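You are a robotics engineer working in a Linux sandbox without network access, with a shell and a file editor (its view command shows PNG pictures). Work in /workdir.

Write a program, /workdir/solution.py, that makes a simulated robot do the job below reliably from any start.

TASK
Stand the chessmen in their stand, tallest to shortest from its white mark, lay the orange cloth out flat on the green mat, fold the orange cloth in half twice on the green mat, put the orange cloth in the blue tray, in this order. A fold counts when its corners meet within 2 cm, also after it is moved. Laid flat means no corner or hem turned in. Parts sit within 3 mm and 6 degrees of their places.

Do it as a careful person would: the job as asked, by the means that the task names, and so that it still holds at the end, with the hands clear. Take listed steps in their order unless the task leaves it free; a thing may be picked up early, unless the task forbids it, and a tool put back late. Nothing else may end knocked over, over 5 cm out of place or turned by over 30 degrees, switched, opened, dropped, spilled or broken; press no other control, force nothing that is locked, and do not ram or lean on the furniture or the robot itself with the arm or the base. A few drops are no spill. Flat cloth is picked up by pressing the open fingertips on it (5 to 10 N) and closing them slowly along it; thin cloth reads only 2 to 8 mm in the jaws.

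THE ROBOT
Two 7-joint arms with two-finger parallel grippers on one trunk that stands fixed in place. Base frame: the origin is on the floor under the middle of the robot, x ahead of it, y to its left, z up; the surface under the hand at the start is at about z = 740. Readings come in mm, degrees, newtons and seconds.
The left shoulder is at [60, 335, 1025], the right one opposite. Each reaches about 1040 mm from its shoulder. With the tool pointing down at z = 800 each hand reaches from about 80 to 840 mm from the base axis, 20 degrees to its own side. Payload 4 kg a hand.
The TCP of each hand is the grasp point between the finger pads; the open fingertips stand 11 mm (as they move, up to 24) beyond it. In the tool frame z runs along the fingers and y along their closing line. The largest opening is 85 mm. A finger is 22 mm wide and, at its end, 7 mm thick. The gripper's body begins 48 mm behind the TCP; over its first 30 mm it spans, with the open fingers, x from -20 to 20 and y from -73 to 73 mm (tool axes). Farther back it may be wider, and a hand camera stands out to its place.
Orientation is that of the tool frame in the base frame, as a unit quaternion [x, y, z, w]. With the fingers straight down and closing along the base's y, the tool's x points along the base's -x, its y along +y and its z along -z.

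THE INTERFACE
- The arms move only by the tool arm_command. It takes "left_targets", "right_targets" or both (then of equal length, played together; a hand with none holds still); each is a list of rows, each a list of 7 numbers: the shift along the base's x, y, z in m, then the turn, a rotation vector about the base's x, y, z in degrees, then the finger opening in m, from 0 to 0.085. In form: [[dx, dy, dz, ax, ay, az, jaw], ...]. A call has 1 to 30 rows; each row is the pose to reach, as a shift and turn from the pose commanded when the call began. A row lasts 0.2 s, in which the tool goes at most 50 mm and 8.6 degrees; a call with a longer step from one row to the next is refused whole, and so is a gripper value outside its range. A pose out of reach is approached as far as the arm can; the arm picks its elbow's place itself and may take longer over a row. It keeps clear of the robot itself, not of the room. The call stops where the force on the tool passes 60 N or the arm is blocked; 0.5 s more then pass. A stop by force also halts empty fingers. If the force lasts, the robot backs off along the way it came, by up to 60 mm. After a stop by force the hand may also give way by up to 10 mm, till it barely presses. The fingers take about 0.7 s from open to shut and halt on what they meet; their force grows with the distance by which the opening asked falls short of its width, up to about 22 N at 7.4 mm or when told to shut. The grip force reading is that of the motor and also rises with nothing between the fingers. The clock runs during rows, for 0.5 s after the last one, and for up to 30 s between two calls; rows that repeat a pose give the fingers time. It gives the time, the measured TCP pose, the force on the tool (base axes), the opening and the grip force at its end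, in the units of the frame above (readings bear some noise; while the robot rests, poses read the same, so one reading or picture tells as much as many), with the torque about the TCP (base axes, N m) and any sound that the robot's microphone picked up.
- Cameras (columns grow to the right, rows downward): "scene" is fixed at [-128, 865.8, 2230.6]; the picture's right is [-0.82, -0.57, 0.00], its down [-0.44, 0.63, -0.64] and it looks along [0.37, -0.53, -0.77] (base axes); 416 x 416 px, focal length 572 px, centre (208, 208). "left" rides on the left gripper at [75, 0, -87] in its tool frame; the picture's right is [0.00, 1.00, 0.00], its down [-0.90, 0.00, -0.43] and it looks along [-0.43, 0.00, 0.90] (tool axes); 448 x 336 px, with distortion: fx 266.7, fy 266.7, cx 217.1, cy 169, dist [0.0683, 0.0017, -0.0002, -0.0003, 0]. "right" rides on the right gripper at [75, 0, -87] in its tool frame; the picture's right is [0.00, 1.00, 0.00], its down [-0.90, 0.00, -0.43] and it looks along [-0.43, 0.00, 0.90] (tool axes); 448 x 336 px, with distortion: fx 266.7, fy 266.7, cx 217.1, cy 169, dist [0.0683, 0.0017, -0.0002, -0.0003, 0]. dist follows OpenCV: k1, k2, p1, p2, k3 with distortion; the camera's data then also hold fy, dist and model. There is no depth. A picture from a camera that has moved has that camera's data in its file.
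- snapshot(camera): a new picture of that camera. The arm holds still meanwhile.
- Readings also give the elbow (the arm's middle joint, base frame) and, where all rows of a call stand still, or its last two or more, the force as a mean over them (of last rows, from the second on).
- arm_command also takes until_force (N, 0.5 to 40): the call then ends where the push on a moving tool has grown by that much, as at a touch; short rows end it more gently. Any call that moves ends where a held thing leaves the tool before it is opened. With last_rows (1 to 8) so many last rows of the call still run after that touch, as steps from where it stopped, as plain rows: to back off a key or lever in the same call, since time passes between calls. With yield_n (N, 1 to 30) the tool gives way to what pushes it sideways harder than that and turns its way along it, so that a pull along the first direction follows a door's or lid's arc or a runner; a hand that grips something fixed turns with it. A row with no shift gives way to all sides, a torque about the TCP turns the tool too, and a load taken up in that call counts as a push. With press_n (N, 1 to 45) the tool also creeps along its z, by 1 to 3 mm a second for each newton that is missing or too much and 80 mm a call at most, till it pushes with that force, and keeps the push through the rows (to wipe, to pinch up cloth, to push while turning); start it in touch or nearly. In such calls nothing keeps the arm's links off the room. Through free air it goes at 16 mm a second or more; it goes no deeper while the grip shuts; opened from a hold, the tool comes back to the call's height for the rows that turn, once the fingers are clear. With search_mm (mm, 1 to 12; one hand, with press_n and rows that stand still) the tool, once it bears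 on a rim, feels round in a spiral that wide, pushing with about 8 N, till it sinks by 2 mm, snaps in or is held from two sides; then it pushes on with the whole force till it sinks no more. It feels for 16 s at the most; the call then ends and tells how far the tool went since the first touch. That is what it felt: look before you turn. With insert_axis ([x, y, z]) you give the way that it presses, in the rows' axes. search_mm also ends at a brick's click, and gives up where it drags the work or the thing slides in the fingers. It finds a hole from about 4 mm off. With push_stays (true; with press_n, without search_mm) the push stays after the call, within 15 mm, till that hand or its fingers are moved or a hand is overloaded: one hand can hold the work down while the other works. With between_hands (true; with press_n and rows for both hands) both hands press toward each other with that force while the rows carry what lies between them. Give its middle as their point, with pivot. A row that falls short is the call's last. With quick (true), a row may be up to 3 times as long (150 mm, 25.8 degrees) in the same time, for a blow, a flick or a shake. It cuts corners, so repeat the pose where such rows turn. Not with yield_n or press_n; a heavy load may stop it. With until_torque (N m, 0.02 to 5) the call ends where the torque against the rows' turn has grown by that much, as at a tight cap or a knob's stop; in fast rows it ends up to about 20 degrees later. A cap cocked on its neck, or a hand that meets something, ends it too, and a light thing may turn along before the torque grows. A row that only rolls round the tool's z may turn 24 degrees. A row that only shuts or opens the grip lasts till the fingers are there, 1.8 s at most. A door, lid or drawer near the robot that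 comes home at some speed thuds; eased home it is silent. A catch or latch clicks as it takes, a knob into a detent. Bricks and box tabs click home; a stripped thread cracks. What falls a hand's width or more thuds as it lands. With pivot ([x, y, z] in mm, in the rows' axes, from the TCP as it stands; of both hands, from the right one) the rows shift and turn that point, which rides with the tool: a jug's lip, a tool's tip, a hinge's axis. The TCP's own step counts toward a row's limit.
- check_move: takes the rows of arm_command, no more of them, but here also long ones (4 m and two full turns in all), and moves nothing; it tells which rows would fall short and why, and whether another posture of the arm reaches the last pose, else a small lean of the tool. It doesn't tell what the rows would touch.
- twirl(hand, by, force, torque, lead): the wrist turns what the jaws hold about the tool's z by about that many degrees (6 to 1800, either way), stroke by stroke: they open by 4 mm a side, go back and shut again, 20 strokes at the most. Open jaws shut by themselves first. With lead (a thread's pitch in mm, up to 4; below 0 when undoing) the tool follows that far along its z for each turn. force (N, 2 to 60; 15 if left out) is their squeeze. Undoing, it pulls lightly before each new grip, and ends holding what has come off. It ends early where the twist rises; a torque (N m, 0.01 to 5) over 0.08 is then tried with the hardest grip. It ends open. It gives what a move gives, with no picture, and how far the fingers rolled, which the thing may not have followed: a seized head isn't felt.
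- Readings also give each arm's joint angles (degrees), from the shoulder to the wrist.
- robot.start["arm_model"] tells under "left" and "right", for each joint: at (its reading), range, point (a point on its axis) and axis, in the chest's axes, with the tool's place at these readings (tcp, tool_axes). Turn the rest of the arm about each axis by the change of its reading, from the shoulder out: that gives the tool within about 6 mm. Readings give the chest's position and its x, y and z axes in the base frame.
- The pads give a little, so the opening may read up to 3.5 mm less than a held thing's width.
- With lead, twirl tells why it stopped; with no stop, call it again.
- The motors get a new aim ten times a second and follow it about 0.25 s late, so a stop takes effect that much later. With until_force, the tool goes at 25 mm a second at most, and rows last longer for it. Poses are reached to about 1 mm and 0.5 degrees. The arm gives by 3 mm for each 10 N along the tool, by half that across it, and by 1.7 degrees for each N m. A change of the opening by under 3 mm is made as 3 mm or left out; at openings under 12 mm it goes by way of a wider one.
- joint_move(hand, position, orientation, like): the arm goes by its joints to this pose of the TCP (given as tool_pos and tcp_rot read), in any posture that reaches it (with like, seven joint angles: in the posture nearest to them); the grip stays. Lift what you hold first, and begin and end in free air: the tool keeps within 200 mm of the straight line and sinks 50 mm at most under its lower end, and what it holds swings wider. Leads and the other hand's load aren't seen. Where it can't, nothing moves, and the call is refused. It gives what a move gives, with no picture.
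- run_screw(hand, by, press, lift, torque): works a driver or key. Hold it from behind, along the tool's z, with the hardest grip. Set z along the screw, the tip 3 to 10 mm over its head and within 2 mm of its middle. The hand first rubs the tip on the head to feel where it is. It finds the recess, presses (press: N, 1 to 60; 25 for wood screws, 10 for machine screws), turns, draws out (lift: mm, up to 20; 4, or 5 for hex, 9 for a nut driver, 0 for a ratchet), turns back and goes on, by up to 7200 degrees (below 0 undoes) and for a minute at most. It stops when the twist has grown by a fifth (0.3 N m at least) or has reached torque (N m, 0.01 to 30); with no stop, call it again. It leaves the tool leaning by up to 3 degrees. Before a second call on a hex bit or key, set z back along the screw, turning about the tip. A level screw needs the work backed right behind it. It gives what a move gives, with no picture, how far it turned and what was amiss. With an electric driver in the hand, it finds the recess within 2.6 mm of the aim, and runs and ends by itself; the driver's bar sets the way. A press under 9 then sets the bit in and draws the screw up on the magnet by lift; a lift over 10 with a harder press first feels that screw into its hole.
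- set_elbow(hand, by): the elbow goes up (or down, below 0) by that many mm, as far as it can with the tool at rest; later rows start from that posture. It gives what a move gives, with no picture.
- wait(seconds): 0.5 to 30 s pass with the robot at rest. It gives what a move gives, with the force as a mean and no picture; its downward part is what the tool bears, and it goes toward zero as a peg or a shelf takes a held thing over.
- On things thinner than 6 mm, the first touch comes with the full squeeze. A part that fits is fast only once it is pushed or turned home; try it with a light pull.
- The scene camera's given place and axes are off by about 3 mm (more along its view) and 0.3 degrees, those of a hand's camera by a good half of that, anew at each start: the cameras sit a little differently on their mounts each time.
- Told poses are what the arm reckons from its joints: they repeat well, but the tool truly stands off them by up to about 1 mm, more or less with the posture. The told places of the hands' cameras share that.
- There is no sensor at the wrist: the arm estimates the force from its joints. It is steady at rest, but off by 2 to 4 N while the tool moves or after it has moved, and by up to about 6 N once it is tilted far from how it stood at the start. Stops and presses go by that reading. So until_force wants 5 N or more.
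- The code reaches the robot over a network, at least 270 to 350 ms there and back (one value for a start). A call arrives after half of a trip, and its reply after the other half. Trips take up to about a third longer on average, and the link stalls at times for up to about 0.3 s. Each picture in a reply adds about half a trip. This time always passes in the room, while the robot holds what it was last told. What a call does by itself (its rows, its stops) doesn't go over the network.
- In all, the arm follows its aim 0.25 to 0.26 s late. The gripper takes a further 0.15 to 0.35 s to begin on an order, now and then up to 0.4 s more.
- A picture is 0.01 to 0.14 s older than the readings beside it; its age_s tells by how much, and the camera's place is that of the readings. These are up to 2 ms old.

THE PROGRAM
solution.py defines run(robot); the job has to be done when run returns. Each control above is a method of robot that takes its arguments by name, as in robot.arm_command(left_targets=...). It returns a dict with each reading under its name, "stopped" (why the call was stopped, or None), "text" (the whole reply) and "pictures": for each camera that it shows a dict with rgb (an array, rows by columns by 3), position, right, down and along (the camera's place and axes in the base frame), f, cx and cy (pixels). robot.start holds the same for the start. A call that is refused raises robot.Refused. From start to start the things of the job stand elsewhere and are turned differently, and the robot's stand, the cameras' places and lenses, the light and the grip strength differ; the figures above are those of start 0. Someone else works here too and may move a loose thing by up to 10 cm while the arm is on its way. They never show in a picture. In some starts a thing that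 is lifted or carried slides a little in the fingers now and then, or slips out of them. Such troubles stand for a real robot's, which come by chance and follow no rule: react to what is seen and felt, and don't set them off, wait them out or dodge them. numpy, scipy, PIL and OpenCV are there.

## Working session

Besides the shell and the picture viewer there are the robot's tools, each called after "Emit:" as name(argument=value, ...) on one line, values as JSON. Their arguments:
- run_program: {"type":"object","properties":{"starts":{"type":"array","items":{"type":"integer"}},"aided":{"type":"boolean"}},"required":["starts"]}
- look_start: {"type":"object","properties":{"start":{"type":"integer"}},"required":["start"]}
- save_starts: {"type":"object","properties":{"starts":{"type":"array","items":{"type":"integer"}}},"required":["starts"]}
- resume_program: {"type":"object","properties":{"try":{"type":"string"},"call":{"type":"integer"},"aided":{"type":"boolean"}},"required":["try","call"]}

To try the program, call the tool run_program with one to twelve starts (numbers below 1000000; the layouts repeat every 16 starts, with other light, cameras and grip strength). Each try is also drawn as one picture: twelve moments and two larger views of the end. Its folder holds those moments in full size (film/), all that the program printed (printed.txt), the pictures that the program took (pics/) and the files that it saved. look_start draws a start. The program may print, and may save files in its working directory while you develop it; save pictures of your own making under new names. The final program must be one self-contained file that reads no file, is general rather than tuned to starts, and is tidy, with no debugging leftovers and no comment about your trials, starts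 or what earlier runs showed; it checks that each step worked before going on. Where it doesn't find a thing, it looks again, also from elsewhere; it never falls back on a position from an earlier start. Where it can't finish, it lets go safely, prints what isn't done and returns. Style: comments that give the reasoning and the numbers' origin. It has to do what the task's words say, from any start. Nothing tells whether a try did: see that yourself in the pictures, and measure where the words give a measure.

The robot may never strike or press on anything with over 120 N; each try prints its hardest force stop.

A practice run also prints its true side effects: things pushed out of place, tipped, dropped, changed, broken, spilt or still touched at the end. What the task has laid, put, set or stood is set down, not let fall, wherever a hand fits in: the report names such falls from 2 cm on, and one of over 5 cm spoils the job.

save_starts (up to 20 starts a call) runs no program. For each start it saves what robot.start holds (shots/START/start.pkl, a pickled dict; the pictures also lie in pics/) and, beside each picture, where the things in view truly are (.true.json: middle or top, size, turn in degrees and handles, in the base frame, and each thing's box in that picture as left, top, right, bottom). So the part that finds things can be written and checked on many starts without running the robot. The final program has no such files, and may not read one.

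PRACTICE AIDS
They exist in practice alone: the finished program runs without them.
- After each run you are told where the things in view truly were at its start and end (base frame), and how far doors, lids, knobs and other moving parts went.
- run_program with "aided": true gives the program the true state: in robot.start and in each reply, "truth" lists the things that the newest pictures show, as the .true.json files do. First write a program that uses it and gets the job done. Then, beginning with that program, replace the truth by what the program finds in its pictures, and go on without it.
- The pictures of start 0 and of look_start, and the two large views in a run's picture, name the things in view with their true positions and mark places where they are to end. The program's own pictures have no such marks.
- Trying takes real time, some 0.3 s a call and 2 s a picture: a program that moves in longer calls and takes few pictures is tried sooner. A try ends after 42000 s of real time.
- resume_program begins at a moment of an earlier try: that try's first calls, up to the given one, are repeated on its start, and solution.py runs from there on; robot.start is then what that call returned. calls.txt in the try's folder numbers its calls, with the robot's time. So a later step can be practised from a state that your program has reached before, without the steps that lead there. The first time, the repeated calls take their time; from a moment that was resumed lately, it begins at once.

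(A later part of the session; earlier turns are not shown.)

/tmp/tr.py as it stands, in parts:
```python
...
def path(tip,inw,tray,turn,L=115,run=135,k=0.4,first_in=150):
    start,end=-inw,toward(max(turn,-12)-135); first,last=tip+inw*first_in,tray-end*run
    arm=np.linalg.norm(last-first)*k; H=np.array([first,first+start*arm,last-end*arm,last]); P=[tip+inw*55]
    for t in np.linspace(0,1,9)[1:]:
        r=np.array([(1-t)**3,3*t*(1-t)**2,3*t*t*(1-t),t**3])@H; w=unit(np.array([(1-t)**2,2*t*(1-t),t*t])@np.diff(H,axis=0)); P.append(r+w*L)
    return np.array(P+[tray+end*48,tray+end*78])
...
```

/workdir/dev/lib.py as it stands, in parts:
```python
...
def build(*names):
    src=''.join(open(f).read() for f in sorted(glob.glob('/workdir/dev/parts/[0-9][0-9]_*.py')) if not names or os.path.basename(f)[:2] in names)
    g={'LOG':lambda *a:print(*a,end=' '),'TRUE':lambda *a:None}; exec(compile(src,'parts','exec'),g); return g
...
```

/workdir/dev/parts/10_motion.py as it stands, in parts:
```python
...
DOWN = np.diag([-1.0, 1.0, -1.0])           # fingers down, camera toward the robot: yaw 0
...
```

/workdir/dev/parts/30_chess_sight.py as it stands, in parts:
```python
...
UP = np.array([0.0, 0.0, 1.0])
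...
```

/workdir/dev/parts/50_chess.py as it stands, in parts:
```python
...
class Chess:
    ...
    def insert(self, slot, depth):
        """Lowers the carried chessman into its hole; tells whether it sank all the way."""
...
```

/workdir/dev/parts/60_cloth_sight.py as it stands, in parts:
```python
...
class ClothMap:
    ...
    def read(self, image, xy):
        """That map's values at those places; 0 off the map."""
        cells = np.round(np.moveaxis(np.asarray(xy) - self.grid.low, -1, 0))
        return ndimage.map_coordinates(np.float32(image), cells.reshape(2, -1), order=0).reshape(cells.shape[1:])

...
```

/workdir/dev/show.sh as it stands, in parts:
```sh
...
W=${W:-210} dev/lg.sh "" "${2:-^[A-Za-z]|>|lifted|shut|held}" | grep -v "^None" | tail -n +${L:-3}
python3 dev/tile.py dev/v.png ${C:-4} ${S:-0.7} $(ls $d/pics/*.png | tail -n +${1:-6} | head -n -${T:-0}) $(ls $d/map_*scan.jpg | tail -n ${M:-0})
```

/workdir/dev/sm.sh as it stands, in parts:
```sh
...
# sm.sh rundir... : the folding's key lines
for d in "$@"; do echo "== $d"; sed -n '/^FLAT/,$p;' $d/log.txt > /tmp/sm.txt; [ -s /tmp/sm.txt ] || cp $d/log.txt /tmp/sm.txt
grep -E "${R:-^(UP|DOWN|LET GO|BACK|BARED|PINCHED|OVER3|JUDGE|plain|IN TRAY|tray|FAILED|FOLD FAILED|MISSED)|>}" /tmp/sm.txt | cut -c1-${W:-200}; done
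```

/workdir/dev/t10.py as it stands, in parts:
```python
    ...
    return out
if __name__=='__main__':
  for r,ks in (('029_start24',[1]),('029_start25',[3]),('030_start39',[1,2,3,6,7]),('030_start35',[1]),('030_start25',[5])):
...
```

Emit:
run_program(starts=[64,65,66,67,68,69,70,71,73,74,77,79], aided=true)

```text
start 64: the program ran to its end; ended at 748 s after 379 calls; force stops 0; side effects: none; picture: runs/086_start64/film.png
truly, at the start (base frame, mm): walnut display stand middle [554.0, 265.0, 750.0], turned -87.0 degrees; brass king middle [433.0, 175.0, 780.0], turned -81.0 degrees; brass queen middle [381.0, 147.0, 775.0], turned 129.0 degrees; brass bishop middle [622.0, 199.0, 770.0], turned -60.0 degrees; brass rook middle [492.0, 254.0, 765.0], turned 3.0 degrees; brass pawn middle [489.0, 160.0, 761.0], turned -56.0 degrees; brass pawn middle [449.0, 334.0, 761.0], turned 17.0 degrees; orange cloth middle [748.0, -396.0, 759.0], its own corners [[668.0, -360.0, 741.0], [669.0, -449.0, 754.0], [839.0, -385.0, 751.0], [753.0, -307.0, 746.0]], 31% lying open; green mat top [512.0, -80.0, 744.0], turned 90.0 degrees; blue tray top [483.0, -405.0, 744.0], turned 93.0 degrees; blue tray middle [483.0, -405.0, 752.0], turned -87.0 degrees; chessmen leaflet middle [786.0, 220.0, 873.0], turned -90.0 degrees
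truly, at the end (base frame, mm): walnut display stand middle [555.0, 265.0, 750.0], turned -87.0 degrees; brass king middle [550.0, 370.0, 792.0], turned -69.0 degrees; brass queen middle [552.0, 328.0, 787.0], turned 139.0 degrees; brass bishop middle [553.0, 286.0, 782.0], turned -44.0 degrees; brass rook middle [556.0, 244.0, 777.0], turned 13.0 degrees; brass pawn middle [560.0, 161.0, 773.0], turned -43.0 degrees; brass pawn middle [558.0, 202.0, 773.0], turned 27.0 degrees; orange cloth middle [479.0, -405.0, 749.0], its own corners [[410.0, -330.0, 745.0], [415.0, -328.0, 746.0], [404.0, -349.0, 749.0], [393.0, -357.0, 745.0]], 28% lying open; green mat top [512.0, -80.0, 744.0], turned 90.0 degrees; blue tray top [483.0, -405.0, 744.0], turned 93.0 degrees; blue tray middle [483.0, -405.0, 752.0], turned -87.0 degrees; red tape gun middle [408.0, 697.0, 769.0], turned 5.0 degrees
chess 291.4
flat 510.4
DONE 742.3

start 65: the program ran to its end; ended at 914 s after 423 calls; force stops 0; side effects: none; picture: runs/086_start65/film.png
truly, at the start (base frame, mm): walnut display stand middle [588.0, 250.0, 750.0], turned -93.0 degrees; brass king middle [432.0, 146.0, 780.0], turned -103.0 degrees; brass queen middle [446.0, 99.0, 775.0], turned 20.0 degrees; brass bishop middle [511.0, 252.0, 770.0], turned 147.0 degrees; brass rook middle [691.0, 120.0, 765.0], turned 0.0 degrees; brass pawn middle [395.0, 243.0, 761.0], turned -156.0 degrees; brass pawn middle [639.0, 93.0, 761.0], turned 7.0 degrees; orange cloth middle [746.0, -413.0, 760.0], its own corners [[632.0, -375.0, 763.0], [663.0, -449.0, 753.0], [861.0, -411.0, 741.0], [727.0, -330.0, 754.0]], 29% lying open; green mat top [562.0, -130.0, 744.0], turned 90.0 degrees; blue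 tray top [492.0, -479.0, 744.0], turned 97.0 degrees; chessmen leaflet middle [836.0, 170.0, 873.0], turned -90.0 degrees; blue tray middle [492.0, -479.0, 752.0], turned -83.0 degrees
truly, at the end (base frame, mm): walnut display stand middle [588.0, 250.0, 750.0], turned -93.0 degrees; brass king middle [593.0, 355.0, 792.0], turned -99.0 degrees; brass queen middle [592.0, 313.0, 787.0], turned 25.0 degrees; brass bishop middle [589.0, 271.0, 782.0], turned 150.0 degrees; brass rook middle [587.0, 229.0, 777.0], turned 92.0 degrees; brass pawn middle [585.0, 188.0, 773.0], turned -151.0 degrees; orange cloth middle [532.0, -136.0, 747.0], its own corners [[453.0, 8.0, 745.0], [452.0, -280.0, 745.0], [457.0, -252.0, 749.0], [461.0, -18.0, 755.0]], 51% lying open; green mat top [562.0, -130.0, 744.0], turned 90.0 degrees; blue tray top [492.0, -479.0, 744.0], turned 97.0 degrees; blue tray middle [492.0, -479.0, 752.0], turned -83.0 degrees
chess 384.8
flat 711.9
the lower layer's hem wasn't taken 893.6

start 66: the program ran to its end; ended at 867 s after 409 calls; force stops 0; side effects: none; picture: runs/086_start66/film.png
truly, at the start (base frame, mm): walnut display stand middle [564.0, 392.0, 750.0], turned -107.0 degrees; brass king middle [429.0, 331.0, 780.0], turned -112.0 degrees; brass queen middle [379.0, 227.0, 775.0], turned -27.0 degrees; brass bishop middle [470.0, 264.0, 770.0], turned 26.0 degrees; brass rook middle [381.0, 334.0, 765.0], turned -32.0 degrees; brass pawn middle [333.0, 231.0, 761.0], turned 56.0 degrees; brass pawn middle [425.0, 479.0, 761.0], turned -101.0 degrees; orange cloth middle [726.0, -320.0, 758.0], its own corners [[649.0, -272.0, 743.0], [640.0, -360.0, 753.0], [825.0, -323.0, 743.0], [736.0,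 -219.0, 743.0]], 32% lying open; green mat top [512.0, 20.0, 744.0], turned 90.0 degrees; blue tray top [431.0, -339.0, 744.0], turned 94.0 degrees; blue tray middle [431.0, -339.0, 752.0], turned -86.0 degrees; chessmen leaflet middle [786.0, 320.0, 873.0], turned -90.0 degrees
truly, at the end (base frame, mm): walnut display stand middle [564.0, 392.0, 750.0], turned -107.0 degrees; brass king middle [596.0, 492.0, 792.0], turned -120.0 degrees; brass queen middle [583.0, 452.0, 787.0], turned -31.0 degrees; brass bishop middle [571.0, 412.0, 782.0], turned 19.0 degrees; brass rook middle [558.0, 372.0, 777.0], turned -47.0 degrees; brass pawn middle [532.0, 292.0, 773.0], turned 46.0 degrees; brass pawn middle [545.0, 332.0, 773.0], turned -109.0 degrees; orange cloth middle [425.0, -357.0, 750.0], its own corners [[335.0, -347.0, 766.0], [354.0, -297.0, 753.0], [356.0, -288.0, 745.0], [334.0, -316.0, 753.0]], 28% lying open; green mat top [512.0, 20.0, 744.0], turned 90.0 degrees; blue tray top [431.0, -339.0, 744.0], turned 94.0 degrees; blue tray middle [431.0, -339.0, 752.0], turned -86.0 degrees
chess 234.3
flat 632.3
the cloth doesn't lie folded in the tray 857.6

start 67: the program crashed; ended at 712 s after 339 calls; force stops 0; side effects: polishing cloth is still touched; picture: runs/086_start67/film.png
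truly, at the start (base frame, mm): walnut display stand middle [556.0, 436.0, 750.0], turned 88.0 degrees; brass king middle [422.0, 389.0, 780.0], turned -68.0 degrees; brass queen middle [491.0, 298.0, 775.0], turned -144.0 degrees; brass bishop middle [433.0, 323.0, 770.0], turned 145.0 degrees; brass rook middle [493.0, 459.0, 765.0], turned 119.0 degrees; brass pawn middle [385.0, 316.0, 761.0], turned -42.0 degrees; brass pawn middle [375.0, 395.0, 761.0], turned 166.0 degrees; orange cloth middle [663.0, -272.0, 756.0], its own corners [[614.0, -178.0, 756.0], [565.0, -277.0, 741.0], [772.0, -309.0, 741.0], [747.0, -177.0, 741.0]], 38% lying open; green mat top [462.0, 70.0, 744.0], turned 90.0 degrees; blue tray top [413.0, -266.0, 744.0], turned 76.0 degrees; chessmen leaflet middle [736.0, 370.0, 873.0], turned -90.0 degrees; blue tray middle [413.0, -266.0, 752.0], turned -104.0 degrees
truly, at the end (base frame, mm): walnut display stand middle [556.0, 436.0, 750.0], turned 88.0 degrees; brass king middle [553.0, 331.0, 792.0], turned -62.0 degrees; brass queen middle [554.0, 373.0, 787.0], turned -140.0 degrees; brass bishop middle [556.0, 415.0, 782.0], turned 151.0 degrees; brass rook middle [557.0, 457.0, 777.0], turned 126.0 degrees; brass pawn middle [559.0, 499.0, 773.0], turned -31.0 degrees; brass pawn middle [561.0, 541.0, 773.0], turned 177.0 degrees; orange cloth middle [513.0, -245.0, 766.0], its own corners [[599.0, -218.0, 747.0], [602.0, -217.0, 743.0], [604.0, -216.0, 741.0], [598.0, -211.0, 741.0]], 25% lying open; green mat top [462.0, 70.0, 744.0], turned 90.0 degrees; blue tray top [413.0, -266.0, 744.0], turned 76.0 degrees; blue tray middle [413.0, -266.0, 752.0], turned -104.0 degrees; chessmen leaflet middle [736.0, 370.0, 873.0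], turned -90.0 degrees
chess 228.4
flat 510.2
Traceback (most recent call last):
  File "solution.py", line 2107, in run
    f.pack(f.twice(f.once(flat))); print('DONE',at.read['clock']); break
    ~~~~~~^^^^^^^^^^^^^^^^^^^^^^^
  File "solution.py", line 2012, in pack
    (self.lower_in if hang else self.tow)(corner, self.scoop(corner), tray)
    ~~~~~~~~~~~~~~~~~~~~~~~~~~~~~~~~~~~~~^^^^^^^^^^^^^^^^^^^^^^^^^^^^^^^^^^
  File "solution.py", line 1985, in tow
    work.carry({"right": poses[5:]}, step=15.0, rest=1)
    ~~~~~~~~~~^^^^^^^^^^^^^^^^^^^^^^^^^^^^^^^^^^^^^^^^^
  File "solution.py", line 1423, in carry
    self.go(ways, **options)
    ~~~~~~~^^^^^^^^^^^^^^^^^
  File "solution.py", line 1416, in go
    stopped = self.at.follow(ways, **options)
  File "solution.py", line 175, in follow
    stopped = self.play({hand: [self.pose(hand)] + way[first:first + 22] for hand, way in poses.items()},
  File "solution.py", line 187, in play
    return self.note(self.robot.arm_command(**rows, **options))
                     ~~~~~~~~~~~~~~~~~~~~~~^^^^^^^^^^^^^^^^^^^
Refused: row 1 steps farther than a row can; nothing moved

start 68: the program ran to its end; ended at 1108 s after 508 calls; force stops 0; side effects: none; picture: runs/086_start68/film.png
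truly, at the start (base frame, mm): walnut display stand middle [528.0, 311.0, 750.0], turned -90.0 degrees; brass king middle [463.0, 319.0, 780.0], turned -123.0 degrees; brass queen middle [442.0, 188.0, 775.0], turned 179.0 degrees; brass bishop middle [415.0, 465.0, 770.0], turned 173.0 degrees; brass rook middle [634.0, 236.0, 765.0], turned 156.0 degrees; brass pawn middle [340.0, 376.0, 761.0], turned -86.0 degrees; brass pawn middle [399.0, 210.0, 761.0], turned 177.0 degrees; orange cloth middle [715.0, -356.0, 758.0], its own corners [[630.0, -298.0, 755.0], [624.0, -395.0, 753.0], [807.0, -354.0, 741.0], [764.0, -252.0, 741.0]], 32% lying open; green mat top [512.0, -30.0, 744.0], turned 90.0 degrees; blue tray top [466.0, -359.0, 744.0], turned 103.0 degrees; blue tray middle [466.0, -359.0, 752.0], turned -77.0 degrees; chessmen leaflet middle [786.0, 270.0, 873.0], turned -90.0 degrees
truly, at the end (base frame, mm): walnut display stand middle [528.0, 311.0, 750.0], turned -90.0 degrees; brass king middle [528.0, 416.0, 792.0], turned 130.0 degrees; brass queen middle [529.0, 374.0, 787.0], turned -170.0 degrees; brass bishop middle [528.0, 332.0, 782.0], turned -177.0 degrees; brass rook middle [529.0, 290.0, 777.0], turned 165.0 degrees; brass pawn middle [528.0, 248.0, 773.0], turned -171.0 degrees; orange cloth middle [472.0, -1.0, 751.0], its own corners [[409.0, 72.0, 747.0], [415.0, 63.0, 745.0], [404.0, 66.0, 762.0], [396.0, 68.0, 745.0]], 26% lying open; blue tray top [466.0, -359.0, 744.0], turned 103.0 degrees; blue tray middle [466.0, -359.0, 752.0], turned -77.0 degrees
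chess 305.9
flat 953.6
time

start 69: the program ran to its end; ended at 1171 s after 624 calls; force stops 0; side effects: none; picture: runs/086_start69/film.png
truly, at the start (base frame, mm): walnut display stand middle [575.0, 412.0, 750.0], turned 126.0 degrees; brass king middle [404.0, 340.0, 780.0], turned -64.0 degrees; brass queen middle [375.0, 219.0, 775.0], turned -119.0 degrees; brass bishop middle [447.0, 363.0, 770.0], turned 130.0 degrees; brass rook middle [355.0, 346.0, 765.0], turned -19.0 degrees; brass pawn middle [415.0, 408.0, 761.0], turned -140.0 degrees; brass pawn middle [352.0, 430.0, 761.0], turned 103.0 degrees; orange cloth middle [680.0, -332.0, 759.0], its own corners [[620.0, -261.0, 742.0], [585.0, -353.0, 752.0], [784.0, -364.0, 741.0], [721.0, -239.0, 741.0]], 33% lying open; green mat top [512.0, 20.0, 744.0], turned 90.0 degrees; blue tray top [443.0, -307.0, 744.0], turned 103.0 degrees; blue tray middle [443.0, -307.0, 752.0], turned -77.0 degrees; chessmen leaflet middle [786.0, 320.0, 873.0], turned -90.0 degrees
truly, at the end (base frame, mm): walnut display stand middle [575.0, 412.0, 750.0], turned 126.0 degrees; brass king middle [636.0, 327.0, 792.0], turned -16.0 degrees; brass queen middle [612.0, 361.0, 787.0], turned -76.0 degrees; brass bishop middle [587.0, 395.0, 782.0], turned 172.0 degrees; brass rook middle [563.0, 429.0, 777.0], turned -147.0 degrees; brass pawn middle [513.0, 497.0, 773.0], turned -78.0 degrees; brass pawn middle [538.0, 464.0, 773.0], turned 150.0 degrees; orange cloth middle [680.0, -332.0, 759.0], its own corners [[620.0, -261.0, 742.0], [585.0, -353.0, 752.0], [784.0, -364.0, 741.0], [721.0, -239.0, 741.0]], 33% lying open; green mat top [512.0, 20.0, 744.0], turned 90.0 degrees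; blue tray top [443.0, -307.0, 744.0], turned 103.0 degrees; blue tray middle [443.0, -307.0, 752.0], turned -77.0 degrees
chess 1132.7
time

start 70: the program ran to its end; ended at 928 s after 452 calls; force stops 0; side effects: none; picture: runs/086_start70/film.png
truly, at the start (base frame, mm): walnut display stand middle [638.0, 326.0, 750.0], turned -91.0 degrees; brass king middle [523.0, 222.0, 780.0], turned -88.0 degrees; brass queen middle [444.0, 397.0, 775.0], turned 146.0 degrees; brass bishop middle [724.0, 190.0, 770.0], turned -25.0 degrees; brass rook middle [546.0, 325.0, 765.0], turned 95.0 degrees; brass pawn middle [461.0, 261.0, 761.0], turned 45.0 degrees; brass pawn middle [699.0, 392.0, 761.0], turned -19.0 degrees; orange cloth middle [808.0, -363.0, 758.0], its own corners [[738.0, -312.0, 744.0], [715.0, -395.0, 756.0], [905.0, -367.0, 742.0], [885.0, -251.0, 741.0]], 34% lying open; green mat top [612.0, -30.0, 744.0], turned 90.0 degrees; blue tray top [559.0, -392.0, 744.0], turned 71.0 degrees; blue tray middle [559.0, -392.0, 752.0], turned -109.0 degrees; chessmen leaflet middle [886.0, 270.0, 873.0], turned -90.0 degrees
truly, at the end (base frame, mm): walnut display stand middle [638.0, 326.0, 750.0], turned -91.0 degrees; brass king middle [641.0, 431.0, 792.0], turned -80.0 degrees; brass queen middle [640.0, 389.0, 787.0], turned 148.0 degrees; brass bishop middle [639.0, 347.0, 782.0], turned -158.0 degrees; brass rook middle [638.0, 305.0, 777.0], turned 134.0 degrees; brass pawn middle [637.0, 263.0, 773.0], turned 54.0 degrees; brass pawn middle [635.0, 222.0, 773.0], turned 55.0 degrees; orange cloth middle [537.0, -410.0, 751.0], its own corners [[481.0, -355.0, 763.0], [484.0, -334.0, 766.0], [473.0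, -336.0, 769.0], [467.0, -351.0, 772.0]], 27% lying open; green mat top [612.0, -30.0, 744.0], turned 90.0 degrees; blue tray top [559.0, -392.0, 744.0], turned 71.0 degrees; blue tray middle [559.0, -392.0, 752.0], turned -109.0 degrees
chess 411.2
flat 694.3
the cloth doesn't lie folded in the tray 917.4

start 71: the program ran to its end; ended at 1424 s after 796 calls; force stops 0; side effects: none; picture: runs/086_start71/film.png
truly, at the start (base frame, mm): walnut display stand middle [632.0, 274.0, 750.0], turned 83.0 degrees; brass king middle [460.0, 176.0, 780.0], turned -68.0 degrees; brass queen middle [510.0, 408.0, 775.0], turned -110.0 degrees; brass bishop middle [389.0, 122.0, 770.0], turned -43.0 degrees; brass rook middle [338.0, 299.0, 765.0], turned 0.0 degrees; brass pawn middle [520.0, 131.0, 761.0], turned -164.0 degrees; brass pawn middle [480.0, 282.0, 761.0], turned 21.0 degrees; orange cloth middle [754.0, -445.0, 756.0], its own corners [[665.0, -385.0, 741.0], [659.0, -484.0, 741.0], [867.0, -455.0, 741.0], [746.0, -358.0, 742.0]], 35% lying open; green mat top [512.0, -80.0, 744.0], turned 90.0 degrees; blue tray top [448.0, -380.0, 744.0], turned 88.0 degrees; blue tray middle [448.0, -380.0, 752.0], turned -92.0 degrees; chessmen leaflet middle [786.0, 220.0, 873.0], turned -90.0 degrees
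truly, at the end (base frame, mm): walnut display stand middle [629.0, 275.0, 750.0], turned 82.0 degrees; brass king middle [614.0, 171.0, 792.0], turned -5.0 degrees; brass queen middle [482.0, 546.0, 749.0], turned 101.0 degrees; brass bishop middle [627.0, 254.0, 782.0], turned -39.0 degrees; brass rook middle [632.0, 296.0, 777.0], turned -11.0 degrees; brass pawn middle [645.0, 379.0, 773.0], turned -158.0 degrees; brass pawn middle [639.0, 337.0, 773.0], turned 23.0 degrees; orange cloth middle [754.0, -445.0, 756.0], its own corners [[665.0, -385.0, 741.0], [659.0, -484.0, 741.0], [867.0, -455.0, 741.0], [746.0, -358.0, 742.0]], 35% lying open; green mat top [512.0, -80.0, 744.0], turned 90.0 degrees; blue tray top [448.0, -380.0, 744.0], turned 88.0 degrees; blue tray middle [448.0, -380.0, 752.0], turned -92.0 degrees; red tape gun middle [408.0, 697.0, 769.0], turned 5.0 degrees
the chessmen aren't all in their stand
time

start 73: the program ran to its end; ended at 835 s after 392 calls; force stops 0; side effects: none; picture: runs/086_start73/film.png
truly, at the start (base frame, mm): walnut display stand middle [566.0, 415.0, 750.0], turned -94.0 degrees; brass king middle [338.0, 311.0, 780.0], turned -101.0 degrees; brass queen middle [385.0, 500.0, 775.0], turned 99.0 degrees; brass bishop middle [388.0, 269.0, 770.0], turned -131.0 degrees; brass rook middle [436.0, 280.0, 765.0], turned 137.0 degrees; brass pawn middle [430.0, 342.0, 761.0], turned -76.0 degrees; brass pawn middle [488.0, 267.0, 761.0], turned -26.0 degrees; orange cloth middle [705.0, -274.0, 758.0], its own corners [[673.0, -188.0, 741.0], [610.0, -253.0, 754.0], [790.0, -328.0, 741.0], [776.0, -210.0, 745.0]], 29% lying open; green mat top [512.0, 70.0, 744.0], turned 90.0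 degrees; blue tray top [437.0, -260.0, 744.0], turned 95.0 degrees; blue tray middle [437.0, -260.0, 752.0], turned -85.0 degrees; chessmen leaflet middle [786.0, 370.0, 873.0], turned -90.0 degrees
truly, at the end (base frame, mm): walnut display stand middle [567.0, 414.0, 750.0], turned -94.0 degrees; brass king middle [574.0, 519.0, 792.0], turned -96.0 degrees; brass queen middle [571.0, 478.0, 787.0], turned 108.0 degrees; brass bishop middle [568.0, 436.0, 782.0], turned -123.0 degrees; brass rook middle [565.0, 394.0, 777.0], turned 142.0 degrees; brass pawn middle [562.0, 352.0, 773.0], turned -69.0 degrees; brass pawn middle [559.0, 310.0, 773.0], turned -21.0 degrees; orange cloth middle [434.0, -272.0, 753.0], its own corners [[372.0, -204.0, 747.0], [372.0, -213.0, 748.0], [334.0, -293.0, 778.0], [360.0, -203.0, 760.0]], 30% lying open; green mat top [512.0, 70.0, 744.0], turned 90.0 degrees; blue tray top [437.0, -260.0, 744.0], turned 95.0 degrees; blue tray middle [437.0, -260.0, 752.0], turned -85.0 degrees
chess 244.5
flat 600.8
the cloth doesn't lie folded in the tray 822.3

start 74: the program ran to its end; ended at 1157 s after 504 calls; force stops 0; side effects: none; picture: runs/086_start74/film.png
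truly, at the start (base frame, mm): walnut display stand middle [637.0, 287.0, 750.0], turned -81.0 degrees; brass king middle [475.0, 137.0, 780.0], turned -68.0 degrees; brass queen middle [476.0, 380.0, 775.0], turned 122.0 degrees; brass bishop middle [550.0, 230.0, 770.0], turned -24.0 degrees; brass rook middle [550.0, 143.0, 765.0], turned 138.0 degrees; brass pawn middle [481.0, 196.0, 761.0], turned 138.0 degrees; brass pawn middle [460.0, 331.0, 761.0], turned -12.0 degrees; orange cloth middle [835.0, -335.0, 758.0], its own corners [[755.0, -291.0, 749.0], [752.0, -386.0, 751.0], [935.0, -331.0, 741.0], [875.0, -206.0, 741.0]], 35% lying open; green mat top [612.0, -80.0, 744.0], turned 90.0 degrees; blue tray top [556.0, -390.0, 744.0], turned 85.0 degrees; blue tray middle [556.0, -390.0, 752.0], turned -95.0 degrees; chessmen leaflet middle [886.0, 220.0, 873.0], turned -90.0 degrees
truly, at the end (base frame, mm): walnut display stand middle [637.0, 288.0, 750.0], turned -82.0 degrees; brass king middle [622.0, 392.0, 792.0], turned -51.0 degrees; brass queen middle [628.0, 350.0, 787.0], turned 143.0 degrees; brass bishop middle [634.0, 308.0, 782.0], turned -4.0 degrees; brass rook middle [640.0, 267.0, 777.0], turned 156.0 degrees; brass pawn middle [647.0, 225.0, 773.0], turned 155.0 degrees; brass pawn middle [653.0, 184.0, 773.0], turned 5.0 degrees; orange cloth middle [558.0, -383.0, 749.0], its own corners [[634.0, -311.0, 745.0], [626.0, -309.0, 750.0], [610.0, -311.0, 749.0], [616.0, -314.0, 745.0]], 27% lying open; green mat top [612.0, -80.0, 744.0], turned 90.0 degrees; blue tray top [556.0, -390.0, 744.0], turned 85.0 degrees; blue tray middle [556.0, -390.0, 752.0], turned -95.0 degrees
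chess 232.5
flat 875.4
time

start 77: the program ran to its end; ended at 1088 s after 501 calls; force stops 2, the hardest at 60 N; side effects: none; picture: runs/086_start77/film.png
truly, at the start (base frame, mm): walnut display stand middle [526.0, 282.0, 750.0], turned -90.0 degrees; brass king middle [452.0, 253.0, 780.0], turned -95.0 degrees; brass queen middle [369.0, 173.0, 775.0], turned -166.0 degrees; brass bishop middle [319.0, 184.0, 770.0], turned 99.0 degrees; brass rook middle [377.0, 296.0, 765.0], turned 82.0 degrees; brass pawn middle [384.0, 125.0, 761.0], turned -10.0 degrees; brass pawn middle [346.0, 224.0, 761.0], turned -69.0 degrees; orange cloth middle [657.0, -364.0, 759.0], its own corners [[540.0, -345.0, 741.0], [588.0, -419.0, 755.0], [703.0, -331.0, 770.0], [669.0, -264.0, 748.0]], 26% lying open; green mat top [462.0, -80.0, 744.0], turned 90.0 degrees; blue tray top [425.0, -435.0, 744.0], turned 82.0 degrees; blue tray middle [425.0, -435.0, 752.0], turned -98.0 degrees; chessmen leaflet middle [736.0, 220.0, 873.0], turned -90.0 degrees
truly, at the end (base frame, mm): walnut display stand middle [525.0, 282.0, 750.0], turned -90.0 degrees; brass king middle [525.0, 388.0, 792.0], turned -82.0 degrees; brass queen middle [525.0, 345.0, 787.0], turned -152.0 degrees; brass bishop middle [525.0, 303.0, 782.0], turned 136.0 degrees; orange cloth middle [444.0, -88.0, 746.0], its own corners [[296.0, -235.0, 745.0], [588.0, -234.0, 758.0], [588.0, 62.0, 745.0], [300.0, 60.0, 755.0]], 97% lying open; green mat top [462.0, -80.0, 744.0], turned 90.0 degrees; blue tray top [387.0, 151.0, 756.0], turned 81.0 degrees; blue tray middle [387.0, 151.0, 764.0], turned -99.0 degrees; red tape gun middle [358.0, 697.0, 769.0], turned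 5.0 degrees
chess 478.9
flat 1040.7
stopped in row 6 (left hand): the force on the tool passed its limit at 60 N (the readings are from after the stop); the commanded pose is now the measured one 1054.0

start 79: the program ran to its end; ended at 887 s after 422 calls; force stops 0; side effects: none; picture: runs/086_start79/film.png
truly, at the start (base frame, mm): walnut display stand middle [581.0, 255.0, 750.0], turned -86.0 degrees; brass king middle [513.0, 174.0, 780.0], turned -118.0 degrees; brass queen middle [508.0, 242.0, 775.0], turned 51.0 degrees; brass bishop middle [392.0, 238.0, 770.0], turned 110.0 degrees; brass rook middle [653.0, 248.0, 765.0], turned -158.0 degrees; brass pawn middle [641.0, 90.0, 761.0], turned 85.0 degrees; brass pawn middle [410.0, 285.0, 761.0], turned 20.0 degrees; orange cloth middle [749.0, -473.0, 758.0], its own corners [[706.0, -395.0, 745.0], [662.0, -476.0, 758.0], [847.0, -508.0, 741.0], [745.0, -390.0, 753.0]], 28% lying open; green mat top [562.0, -130.0, 744.0], turned 90.0 degrees; blue tray top [511.0, -456.0, 744.0], turned 79.0 degrees; chessmen leaflet middle [836.0, 170.0, 873.0], turned -90.0 degrees; blue tray middle [511.0, -456.0, 752.0], turned -101.0 degrees
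truly, at the end (base frame, mm): walnut display stand middle [581.0, 255.0, 750.0], turned -86.0 degrees; brass king middle [574.0, 360.0, 792.0], turned -101.0 degrees; brass queen middle [577.0, 318.0, 787.0], turned 65.0 degrees; brass bishop middle [580.0, 276.0, 782.0], turned 126.0 degrees; brass rook middle [584.0, 234.0, 777.0], turned -140.0 degrees; brass pawn middle [590.0, 150.0, 773.0], turned 99.0 degrees; brass pawn middle [586.0, 192.0, 773.0], turned 34.0 degrees; orange cloth middle [494.0, -468.0, 750.0], its own corners [[432.0, -399.0, 755.0], [435.0, -389.0, 749.0], [425.0, -395.0, 753.0], [422.0, -411.0, 749.0]], 28% lying open; green mat top [562.0, -130.0, 744.0], turned 90.0 degrees; blue tray top [511.0, -456.0, 744.0], turned 79.0 degrees; blue tray middle [511.0, -456.0, 752.0], turned -101.0 degrees
chess 217.1
flat 607.6
DONE 881.4
```

```bash
cd /workdir; cat > dev/sm.py <<'E'
import sys,re
# sm.py rundirs : the folding's key lines, short
for d in sys.argv[1:]:
    L=open(d+'/log.txt').read().split('\n'); print('==',d)
    k=[i for i,l in enumerate(L) if l.startswith('FLAT')]
    for l in L[k[0] if k else 0:]:
        m=re.match(r'(UP|DOWN3|DOWN|LET GO3|LET GO|BACK|PINCHED H|PINCHED C|PINCHED3|OVER3 hang|OVER3) c(\d+) (\S+) (\S+) (.*)',l)
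        if m:
            t=m.group(1); r=m.group(5); mx=re.search(r'top (\S+) max (\S+) pairs ([\d.]+)(.*)\]$',r)
            if t in('UP','DOWN','DOWN3') or not mx: continue
            print('  ',t,'w',m.group(3),m.group(4),'top',mx.group(1)[:3],'max',mx.group(2),'pairs',mx.group(3),mx.group(4) if float(mx.group(2))<60 else r[:r.index(' top')] if t in('LET GO','BACK') else '')
        elif re.match(r'(BARED|IN TRAY|FOLD FAILED|FAILED|MISSED|FLAT|plain)',l) or (l.startswith('    >') and k): print('  ',l[:150])
E
python3 dev/sm.py runs/086_start{64,65,66,67,68,70,73,74,79}
```

```text
== runs/086_start64
   FLAT
   LET GO w 22.00 21.70 top 751 max 297.01 pairs 3.00 [[[399 -230 745] [401 64 745] [401 63 747] [399 -233 747]]
   plain [149.6 302.5] 0.98 0
   BACK w 22.00 50.50 top 763 max 287.00 pairs 8.06 [[[402 -225 745] [401 62 745] [402 54 747] [402 -220 747]]
   BARED [4.09 0.93] [15.07 31.91]
   PINCHED H w 2.70 50.50 top 779 max 252.07 pairs 6.32 
   PINCHED C w 2.70 4.60 top 788 max 251.07 pairs 4.47 
   LET GO w 21.70 22.40 top 761 max 9.00 pairs 5.00  [[1 5 1] [0 9 2] [0 5 4] [0 0 0]]
   plain [149.5 160.5] 0.97 0
   PINCHED3 w 21.70 3.40 top 786 max 7.00 pairs 5.39  [[2 2 1] [0 7 2] [0 0 4] [0 0 0]]
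   OVER3 hang w 21.70 3.40 top 963 max 33.84 pairs 19.00  [[0 0 0] [-3 7 4] [-22 -2 10] [-22 -21 5]]
   LET GO3 w 21.70 22.00 top 786 max 36.40 pairs 13.60  [[0 0 0] [5 2 1] [-6 -19 4] [-17 -27 0]]
   IN TRAY [-86.2 -92.2] [79. 81.7] 5.48
   plain [160.4 173.1] 0.90 0
== runs/086_start65
   FLAT
   LET GO w 22.40 22.40 top 756 max 294.01 pairs 2.24 [[[453 10 745] [452 -284 745] [451 -284 750] [454 8 756]]
   plain [147. 296.] 0.99 0
   BACK w 22.40 50.50 top 769 max 288.00 pairs 12.65 [[[453 8 745] [452 -280 745] [454 -268 749] [457 -4 756]]
   BARED [0.00 0.00] [3.00 16.00]
   BACK w 44.60 50.50 top 771 max 288.00 pairs 18.68 [[[453 8 745] [452 -280 745] [455 -262 749] [458 -10 755]]
   BARED [0.00 -0.26] [3.00 21.30]
   BACK w 44.60 50.80 top 771 max 288.00 pairs 25.50 [[[453 8 745] [452 -280 745] [457 -255 749] [460 -15 755]]
   BARED [0.00 -0.78] [3.00 30.00]
   BACK w 44.60 49.50 top 772 max 288.00 pairs 28.44 [[[453 8 745] [452 -280 745] [457 -252 749] [461 -18 755]]
   BARED [0.00 0.00] [3.00 36.00]
   FOLD FAILED the lower layer's hem wasn't taken
== runs/086_start66
   FLAT
   LET GO w 22.40 22.00 top 751 max 297.00 pairs 3.16 [[[403 -133 746] [403 161 749] [404 164 745] [404 -131 745]]
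   plain [147.6 301.5] 0.99 0
   BACK w 22.40 50.40 top 765 max 289.00 pairs 13.60 [[[405 -117 747] [408 149 750] [404 162 745] [405 -127 745]]
   BARED [5.06 4.93] [33.73 21.92]
   PINCHED H w 2.40 50.40 top 781 max 250.03 pairs 11.18 
   PINCHED C w 2.40 4.00 top 791 max 250.13 pairs 10.30 
   LET GO w 22.00 22.00 top 763 max 16.28 pairs 7.62  [[0 0 0] [6 9 10] [3 16 1] [3 6 0]]
   plain [151.8 159.8] 0.95 0
   PINCHED3 w 22.00 3.50 top 783 max 16.49 pairs 7.28  [[0 0 0] [6 9 10] [4 16 1] [2 7 0]]
   OVER3 hang w 22.00 3.50 top 963 max 49.52 pairs 23.35  [[-34 -36 7] [-11 -2 9] [0 0 0] [-17 -20 0]]
   LET GO3 w 22.00 21.60 top 779 max 62.63 pairs 31.02 
   IN TRAY [-95.9 -102.4] [80.1 65.7] 8.13
   plain [172. 163.2] 0.87 0
   FOLD FAILED the cloth doesn't lie folded in the tray
== runs/086_start67
   FLAT
   LET GO w 22.40 22.00 top 751 max 295.00 pairs 0.00 [[[354 209 751] [354 209 745] [354 -86 745] [354 -86 747]]
   plain [149.2 298. ] 0.99 0
   BACK w 22.40 50.00 top 764 max 292.00 pairs 14.32 [[[359 198 757] [354 208 745] [354 -84 745] [357 -70 747]]
   BARED [-0.16 -4.83] [27.20 16.14]
   PINCHED H w 2.10 50.00 top 777 max 248.00 pairs 13.00 
   PINCHED C w 2.10 2.10 top 794 max 249.02 pairs 12.21 
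   LET GO w 22.00 22.00 top 768 max 19.70 pairs 8.00  [[-13 7 15] [-18 8 4] [0 8 1] [0 0 0]]
   plain [162.5 158.4] 0.91 0
   PINCHED3 w 22.00 1.50 top 774 max 17.89 pairs 8.06  [[-14 6 10] [-16 8 2] [1 8 2] [0 0 0]]
   OVER3 w 22.00 1.50 top 855 max 8.06 pairs 5.83  [[1 2 16] [1 8 6] [6 5 2] [0 0 0]]
== runs/086_start68
   FLAT
   LET GO w 22.30 22.30 top 758 max 300.01 pairs 7.28 [[[404 -189 745] [405 -183 747] [401 111 754] [399 104 745]]
   plain [149.8 305.2] 0.96 0
   BACK w 22.30 50.40 top 763 max 292.03 pairs 16.76 [[[404 -188 745] [409 -172 748] [402 100 754] [400 104 745]]
   BARED [-4.18 -5.52] [13.84 15.15]
   PINCHED H w 2.10 50.40 top 779 max 253.02 pairs 14.76 
   PINCHED C w 2.10 2.30 top 793 max 252.05 pairs 15.00 
   LET GO w 22.10 22.30 top 771 max 19.65 pairs 10.82  [[-6 9 2] [0 0 0] [-11 3 17] [-19 5 0]]
== runs/086_start70
   FLAT
   LET GO w 22.40 22.40 top 756 max 297.02 pairs 4.12 [[[504 110 747] [504 108 745] [501 -187 745] [500 -183 749]]
   plain [148.2 293. ] 0.98 0
   BACK w 22.40 50.00 top 765 max 294.02 pairs 19.24 [[[507 98 749] [504 108 746] [501 -186 745] [504 -167 750]]
   BARED [-4.81 -5.09] [15.21 14.82]
   PINCHED H w 2.10 50.00 top 782 max 252.00 pairs 16.16 
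   PINCHED C w 2.10 2.50 top 794 max 253.02 pairs 14.32 
   LET GO w 22.00 22.40 top 768 max 13.04 pairs 7.28  [[1 3 12] [-12 4 4] [-5 6 2] [0 0 0]]
   plain [154. 152.] 0.96 0
   PINCHED3 w 22.00 3.60 top 785 max 11.18 pairs 5.39  [[1 3 11] [-10 5 5] [-5 7 2] [0 0 0]]
   OVER3 hang w 22.00 3.60 top 967 max 24.21 pairs 15.30  [[4 17 21] [7 2 6] [0 0 0] [-11 -2 6]]
   LET GO3 w 22.00 22.40 top 784 max 24.04 pairs 14.56  [[0 0 0] [3 21 3] [-8 19 6] [-14 4 9]]
   IN TRAY [-97.6 -101.4] [73. 62.7] 11.89
   plain [159.2 151.1] 0.93 112
   FOLD FAILED the cloth doesn't lie folded in the tray
== runs/086_start73
   FLAT
   LET GO w 22.50 22.50 top 754 max 299.00 pairs 6.00 [[[402 210 745] [402 204 747] [402 -89 747] [402 -86 745]]
   plain [148. 296.] 0.99 0
   BACK w 22.50 50.00 top 769 max 289.00 pairs 14.32 [[[402 207 745] [405 193 747] [404 -74 747] [403 -82 745]]
   BARED [3.00 2.44] [27.00 18.00]
   PINCHED H w 2.10 50.00 top 769 max 252.03 pairs 13.93 
   PINCHED C w 1.70 2.30 top 792 max 256.01 pairs 12.65 
   LET GO w 21.60 22.50 top 772 max 19.21 pairs 16.40  [[-1 18 2] [12 15 4] [0 0 0] [10 13 1]]
   plain [150.1 157.5] 0.97 0
   PINCHED3 w 21.60 2.70 top 784 max 24.70 pairs 17.49  [[8 16 5] [21 13 6] [0 0 0] [9 15 3]]
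   OVER3 hang w 21.60 2.70 top 965 max 71.87 pairs 69.64 
   LET GO3 w 21.60 21.60 top 779 max 96.77 pairs 88.57 
   IN TRAY [-103.2 -100.4] [84.9 72.1] 2.53
   plain [187.7 170.1] 0.80 15
   FOLD FAILED the cloth doesn't lie folded in the tray
== runs/086_start74
   FLAT
   LET GO w 22.30 22.30 top 751 max 299.00 pairs 8.06 [[[503 -236 745] [507 56 745] [503 63 746] [501 -231 746]]
   plain [150. 296.3] 0.98 0
   BACK w 22.30 50.40 top 762 max 278.00 pairs 5.10 [[[508 -226 745] [509 49 745] [508 52 746] [509 -221 747]]
   BARED [12.26 10.76] [16.29 30.78]
   BACK w 44.40 50.40 top 768 max 275.00 pairs 8.94 [[[508 -226 745] [509 49 745] [508 49 747] [512 -218 747]]
   BARED [2.32 4.73] [11.26 36.70]
   BACK w 44.40 50.40 top 769 max 274.00 pairs 12.65 [[[509 -226 745] [510 48 745] [509 48 747] [513 -214 747]]
   BARED [0.26 2.15] [13.24 32.78]
   PINCHED H w 1.70 50.40 top 782 max 242.02 pairs 9.85 
   PINCHED C w 1.70 1.90 top 796 max 240.03 pairs 13.45 
   LET GO w 21.60 22.10 top 771 max 14.42 pairs 8.25  [[-8 12 3] [-8 2 4] [-1 8 4] [0 0 0]]
   plain [151.6 155.3] 0.95 0
   PINCHED3 w 21.60 2.40 top 783 max 15.00 pairs 8.06  [[-9 12 2] [-10 4 3] [-4 4 6] [0 0 0]]
   OVER3 w 21.60 2.40 top 867 max 15.30 pairs 8.06  [[-3 15 2] [-7 8 3] [-5 3 5] [0 0 0]]
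   LET GO3 w 21.60 22.30 top 772 max 24.00 pairs 8.25  [[0 0 0] [-8 2 5] [-24 0 4] [-18 -3 0]]
== runs/086_start79
   FLAT
   LET GO w 22.00 22.00 top 753 max 300.00 pairs 3.16 [[[453 15 749] [453 12 745] [452 -285 745] [451 -282 746]]
   plain [147. 297.5] 0.98 0
   BACK w 22.00 50.00 top 763 max 285.02 pairs 7.07 [[[455 2 750] [453 7 745] [456 -278 745] [457 -271 747]]
   BARED [8.12 5.90] [17.11 34.90]
   PINCHED H w 0.00 50.00 top 764 max 282.04 pairs 31.02 
   BARED [1.25 -0.12] [7.10 25.88]
   BACK w 44.10 50.40 top 763 max 282.06 pairs 29.41 [[[454 -3 749] [451 4 745] [457 -278 745] [448 -250 745]]
   BARED [0.12 -0.38] [12.11 37.88]
   PINCHED H w 2.10 50.40 top 780 max 248.10 pairs 20.10 
   PINCHED C w 2.10 2.10 top 794 max 248.03 pairs 19.03 
   LET GO w 22.00 22.00 top 764 max 16.12 pairs 14.32  [[-13 8 6] [-14 8 2] [-13 6 1] [0 0 0]]
   plain [151.8 151.5] 0.96 0
   PINCHED3 w 22.00 3.10 top 782 max 15.81 pairs 14.32  [[0 0 5] [0 3 2] [0 0 0] [13 -6 0]]
   OVER3 hang w 22.00 3.10 top 962 max 21.02 pairs 17.69  [[-9 19 9] [3 6 4] [0 0 0] [-14 -1 9]]
   LET GO3 w 22.00 22.00 top 768 max 25.55 pairs 15.62  [[-3 -10 6] [0 0 0] [-10 -6 4] [-13 -22 0]]
   IN TRAY [-95.3 -101.3] [71.5 63.7] 6.99
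   plain [156.9 160.1] 0.93 0
```

```bash
cd /workdir && cat > dev/hz.py <<'E'
import sys,glob,pickle,cv2,numpy as np
sys.path.insert(0,'dev')
src=''.join(open(f).read() for f in sorted(glob.glob('dev/parts/[0-9][0-9]_*.py')))
G={'LOG':lambda *a:None}; exec(src,G)
def pics(d):
    out=[]
    for p in d['pics']:
        q=G['Picture'].__new__(G['Picture']); q.__dict__.update(p); q.rgb=np.float32(q.rgb); q.free=np.float32(q.free); q.soft=cv2.GaussianBlur(q.rgb,(0,0),0.7); out.append(q)
    return out
if __name__=='__main__':
    ims=[]
    for f in sys.argv[2:]:
        d=pickle.load(open(f,'rb')); p=pics(d)[0]
        a=np.clip(255*(p.rgb/200.)**0.8,0,255).astype(np.uint8)[...,::-1][40:260,100:340].copy(); a=cv2.resize(a,None,fx=1.25,fy=1.25)
        cv2.putText(a,f[5:-4].replace('start','').replace('map_',''),(3,14),0,0.45,(0,255,255),1); ims.append(a)
    c=int(sys.argv[1]); ims+=[ims[0]*0]*(-len(ims)%c)
    cv2.imwrite('dev/v.png',np.vstack([np.hstack(ims[i:i+c]) for i in range(0,len(ims),c)]))
E
python3 dev/hz.py 5 runs/086_start*/map_*hem.pkl
```

```text
(no output)
```

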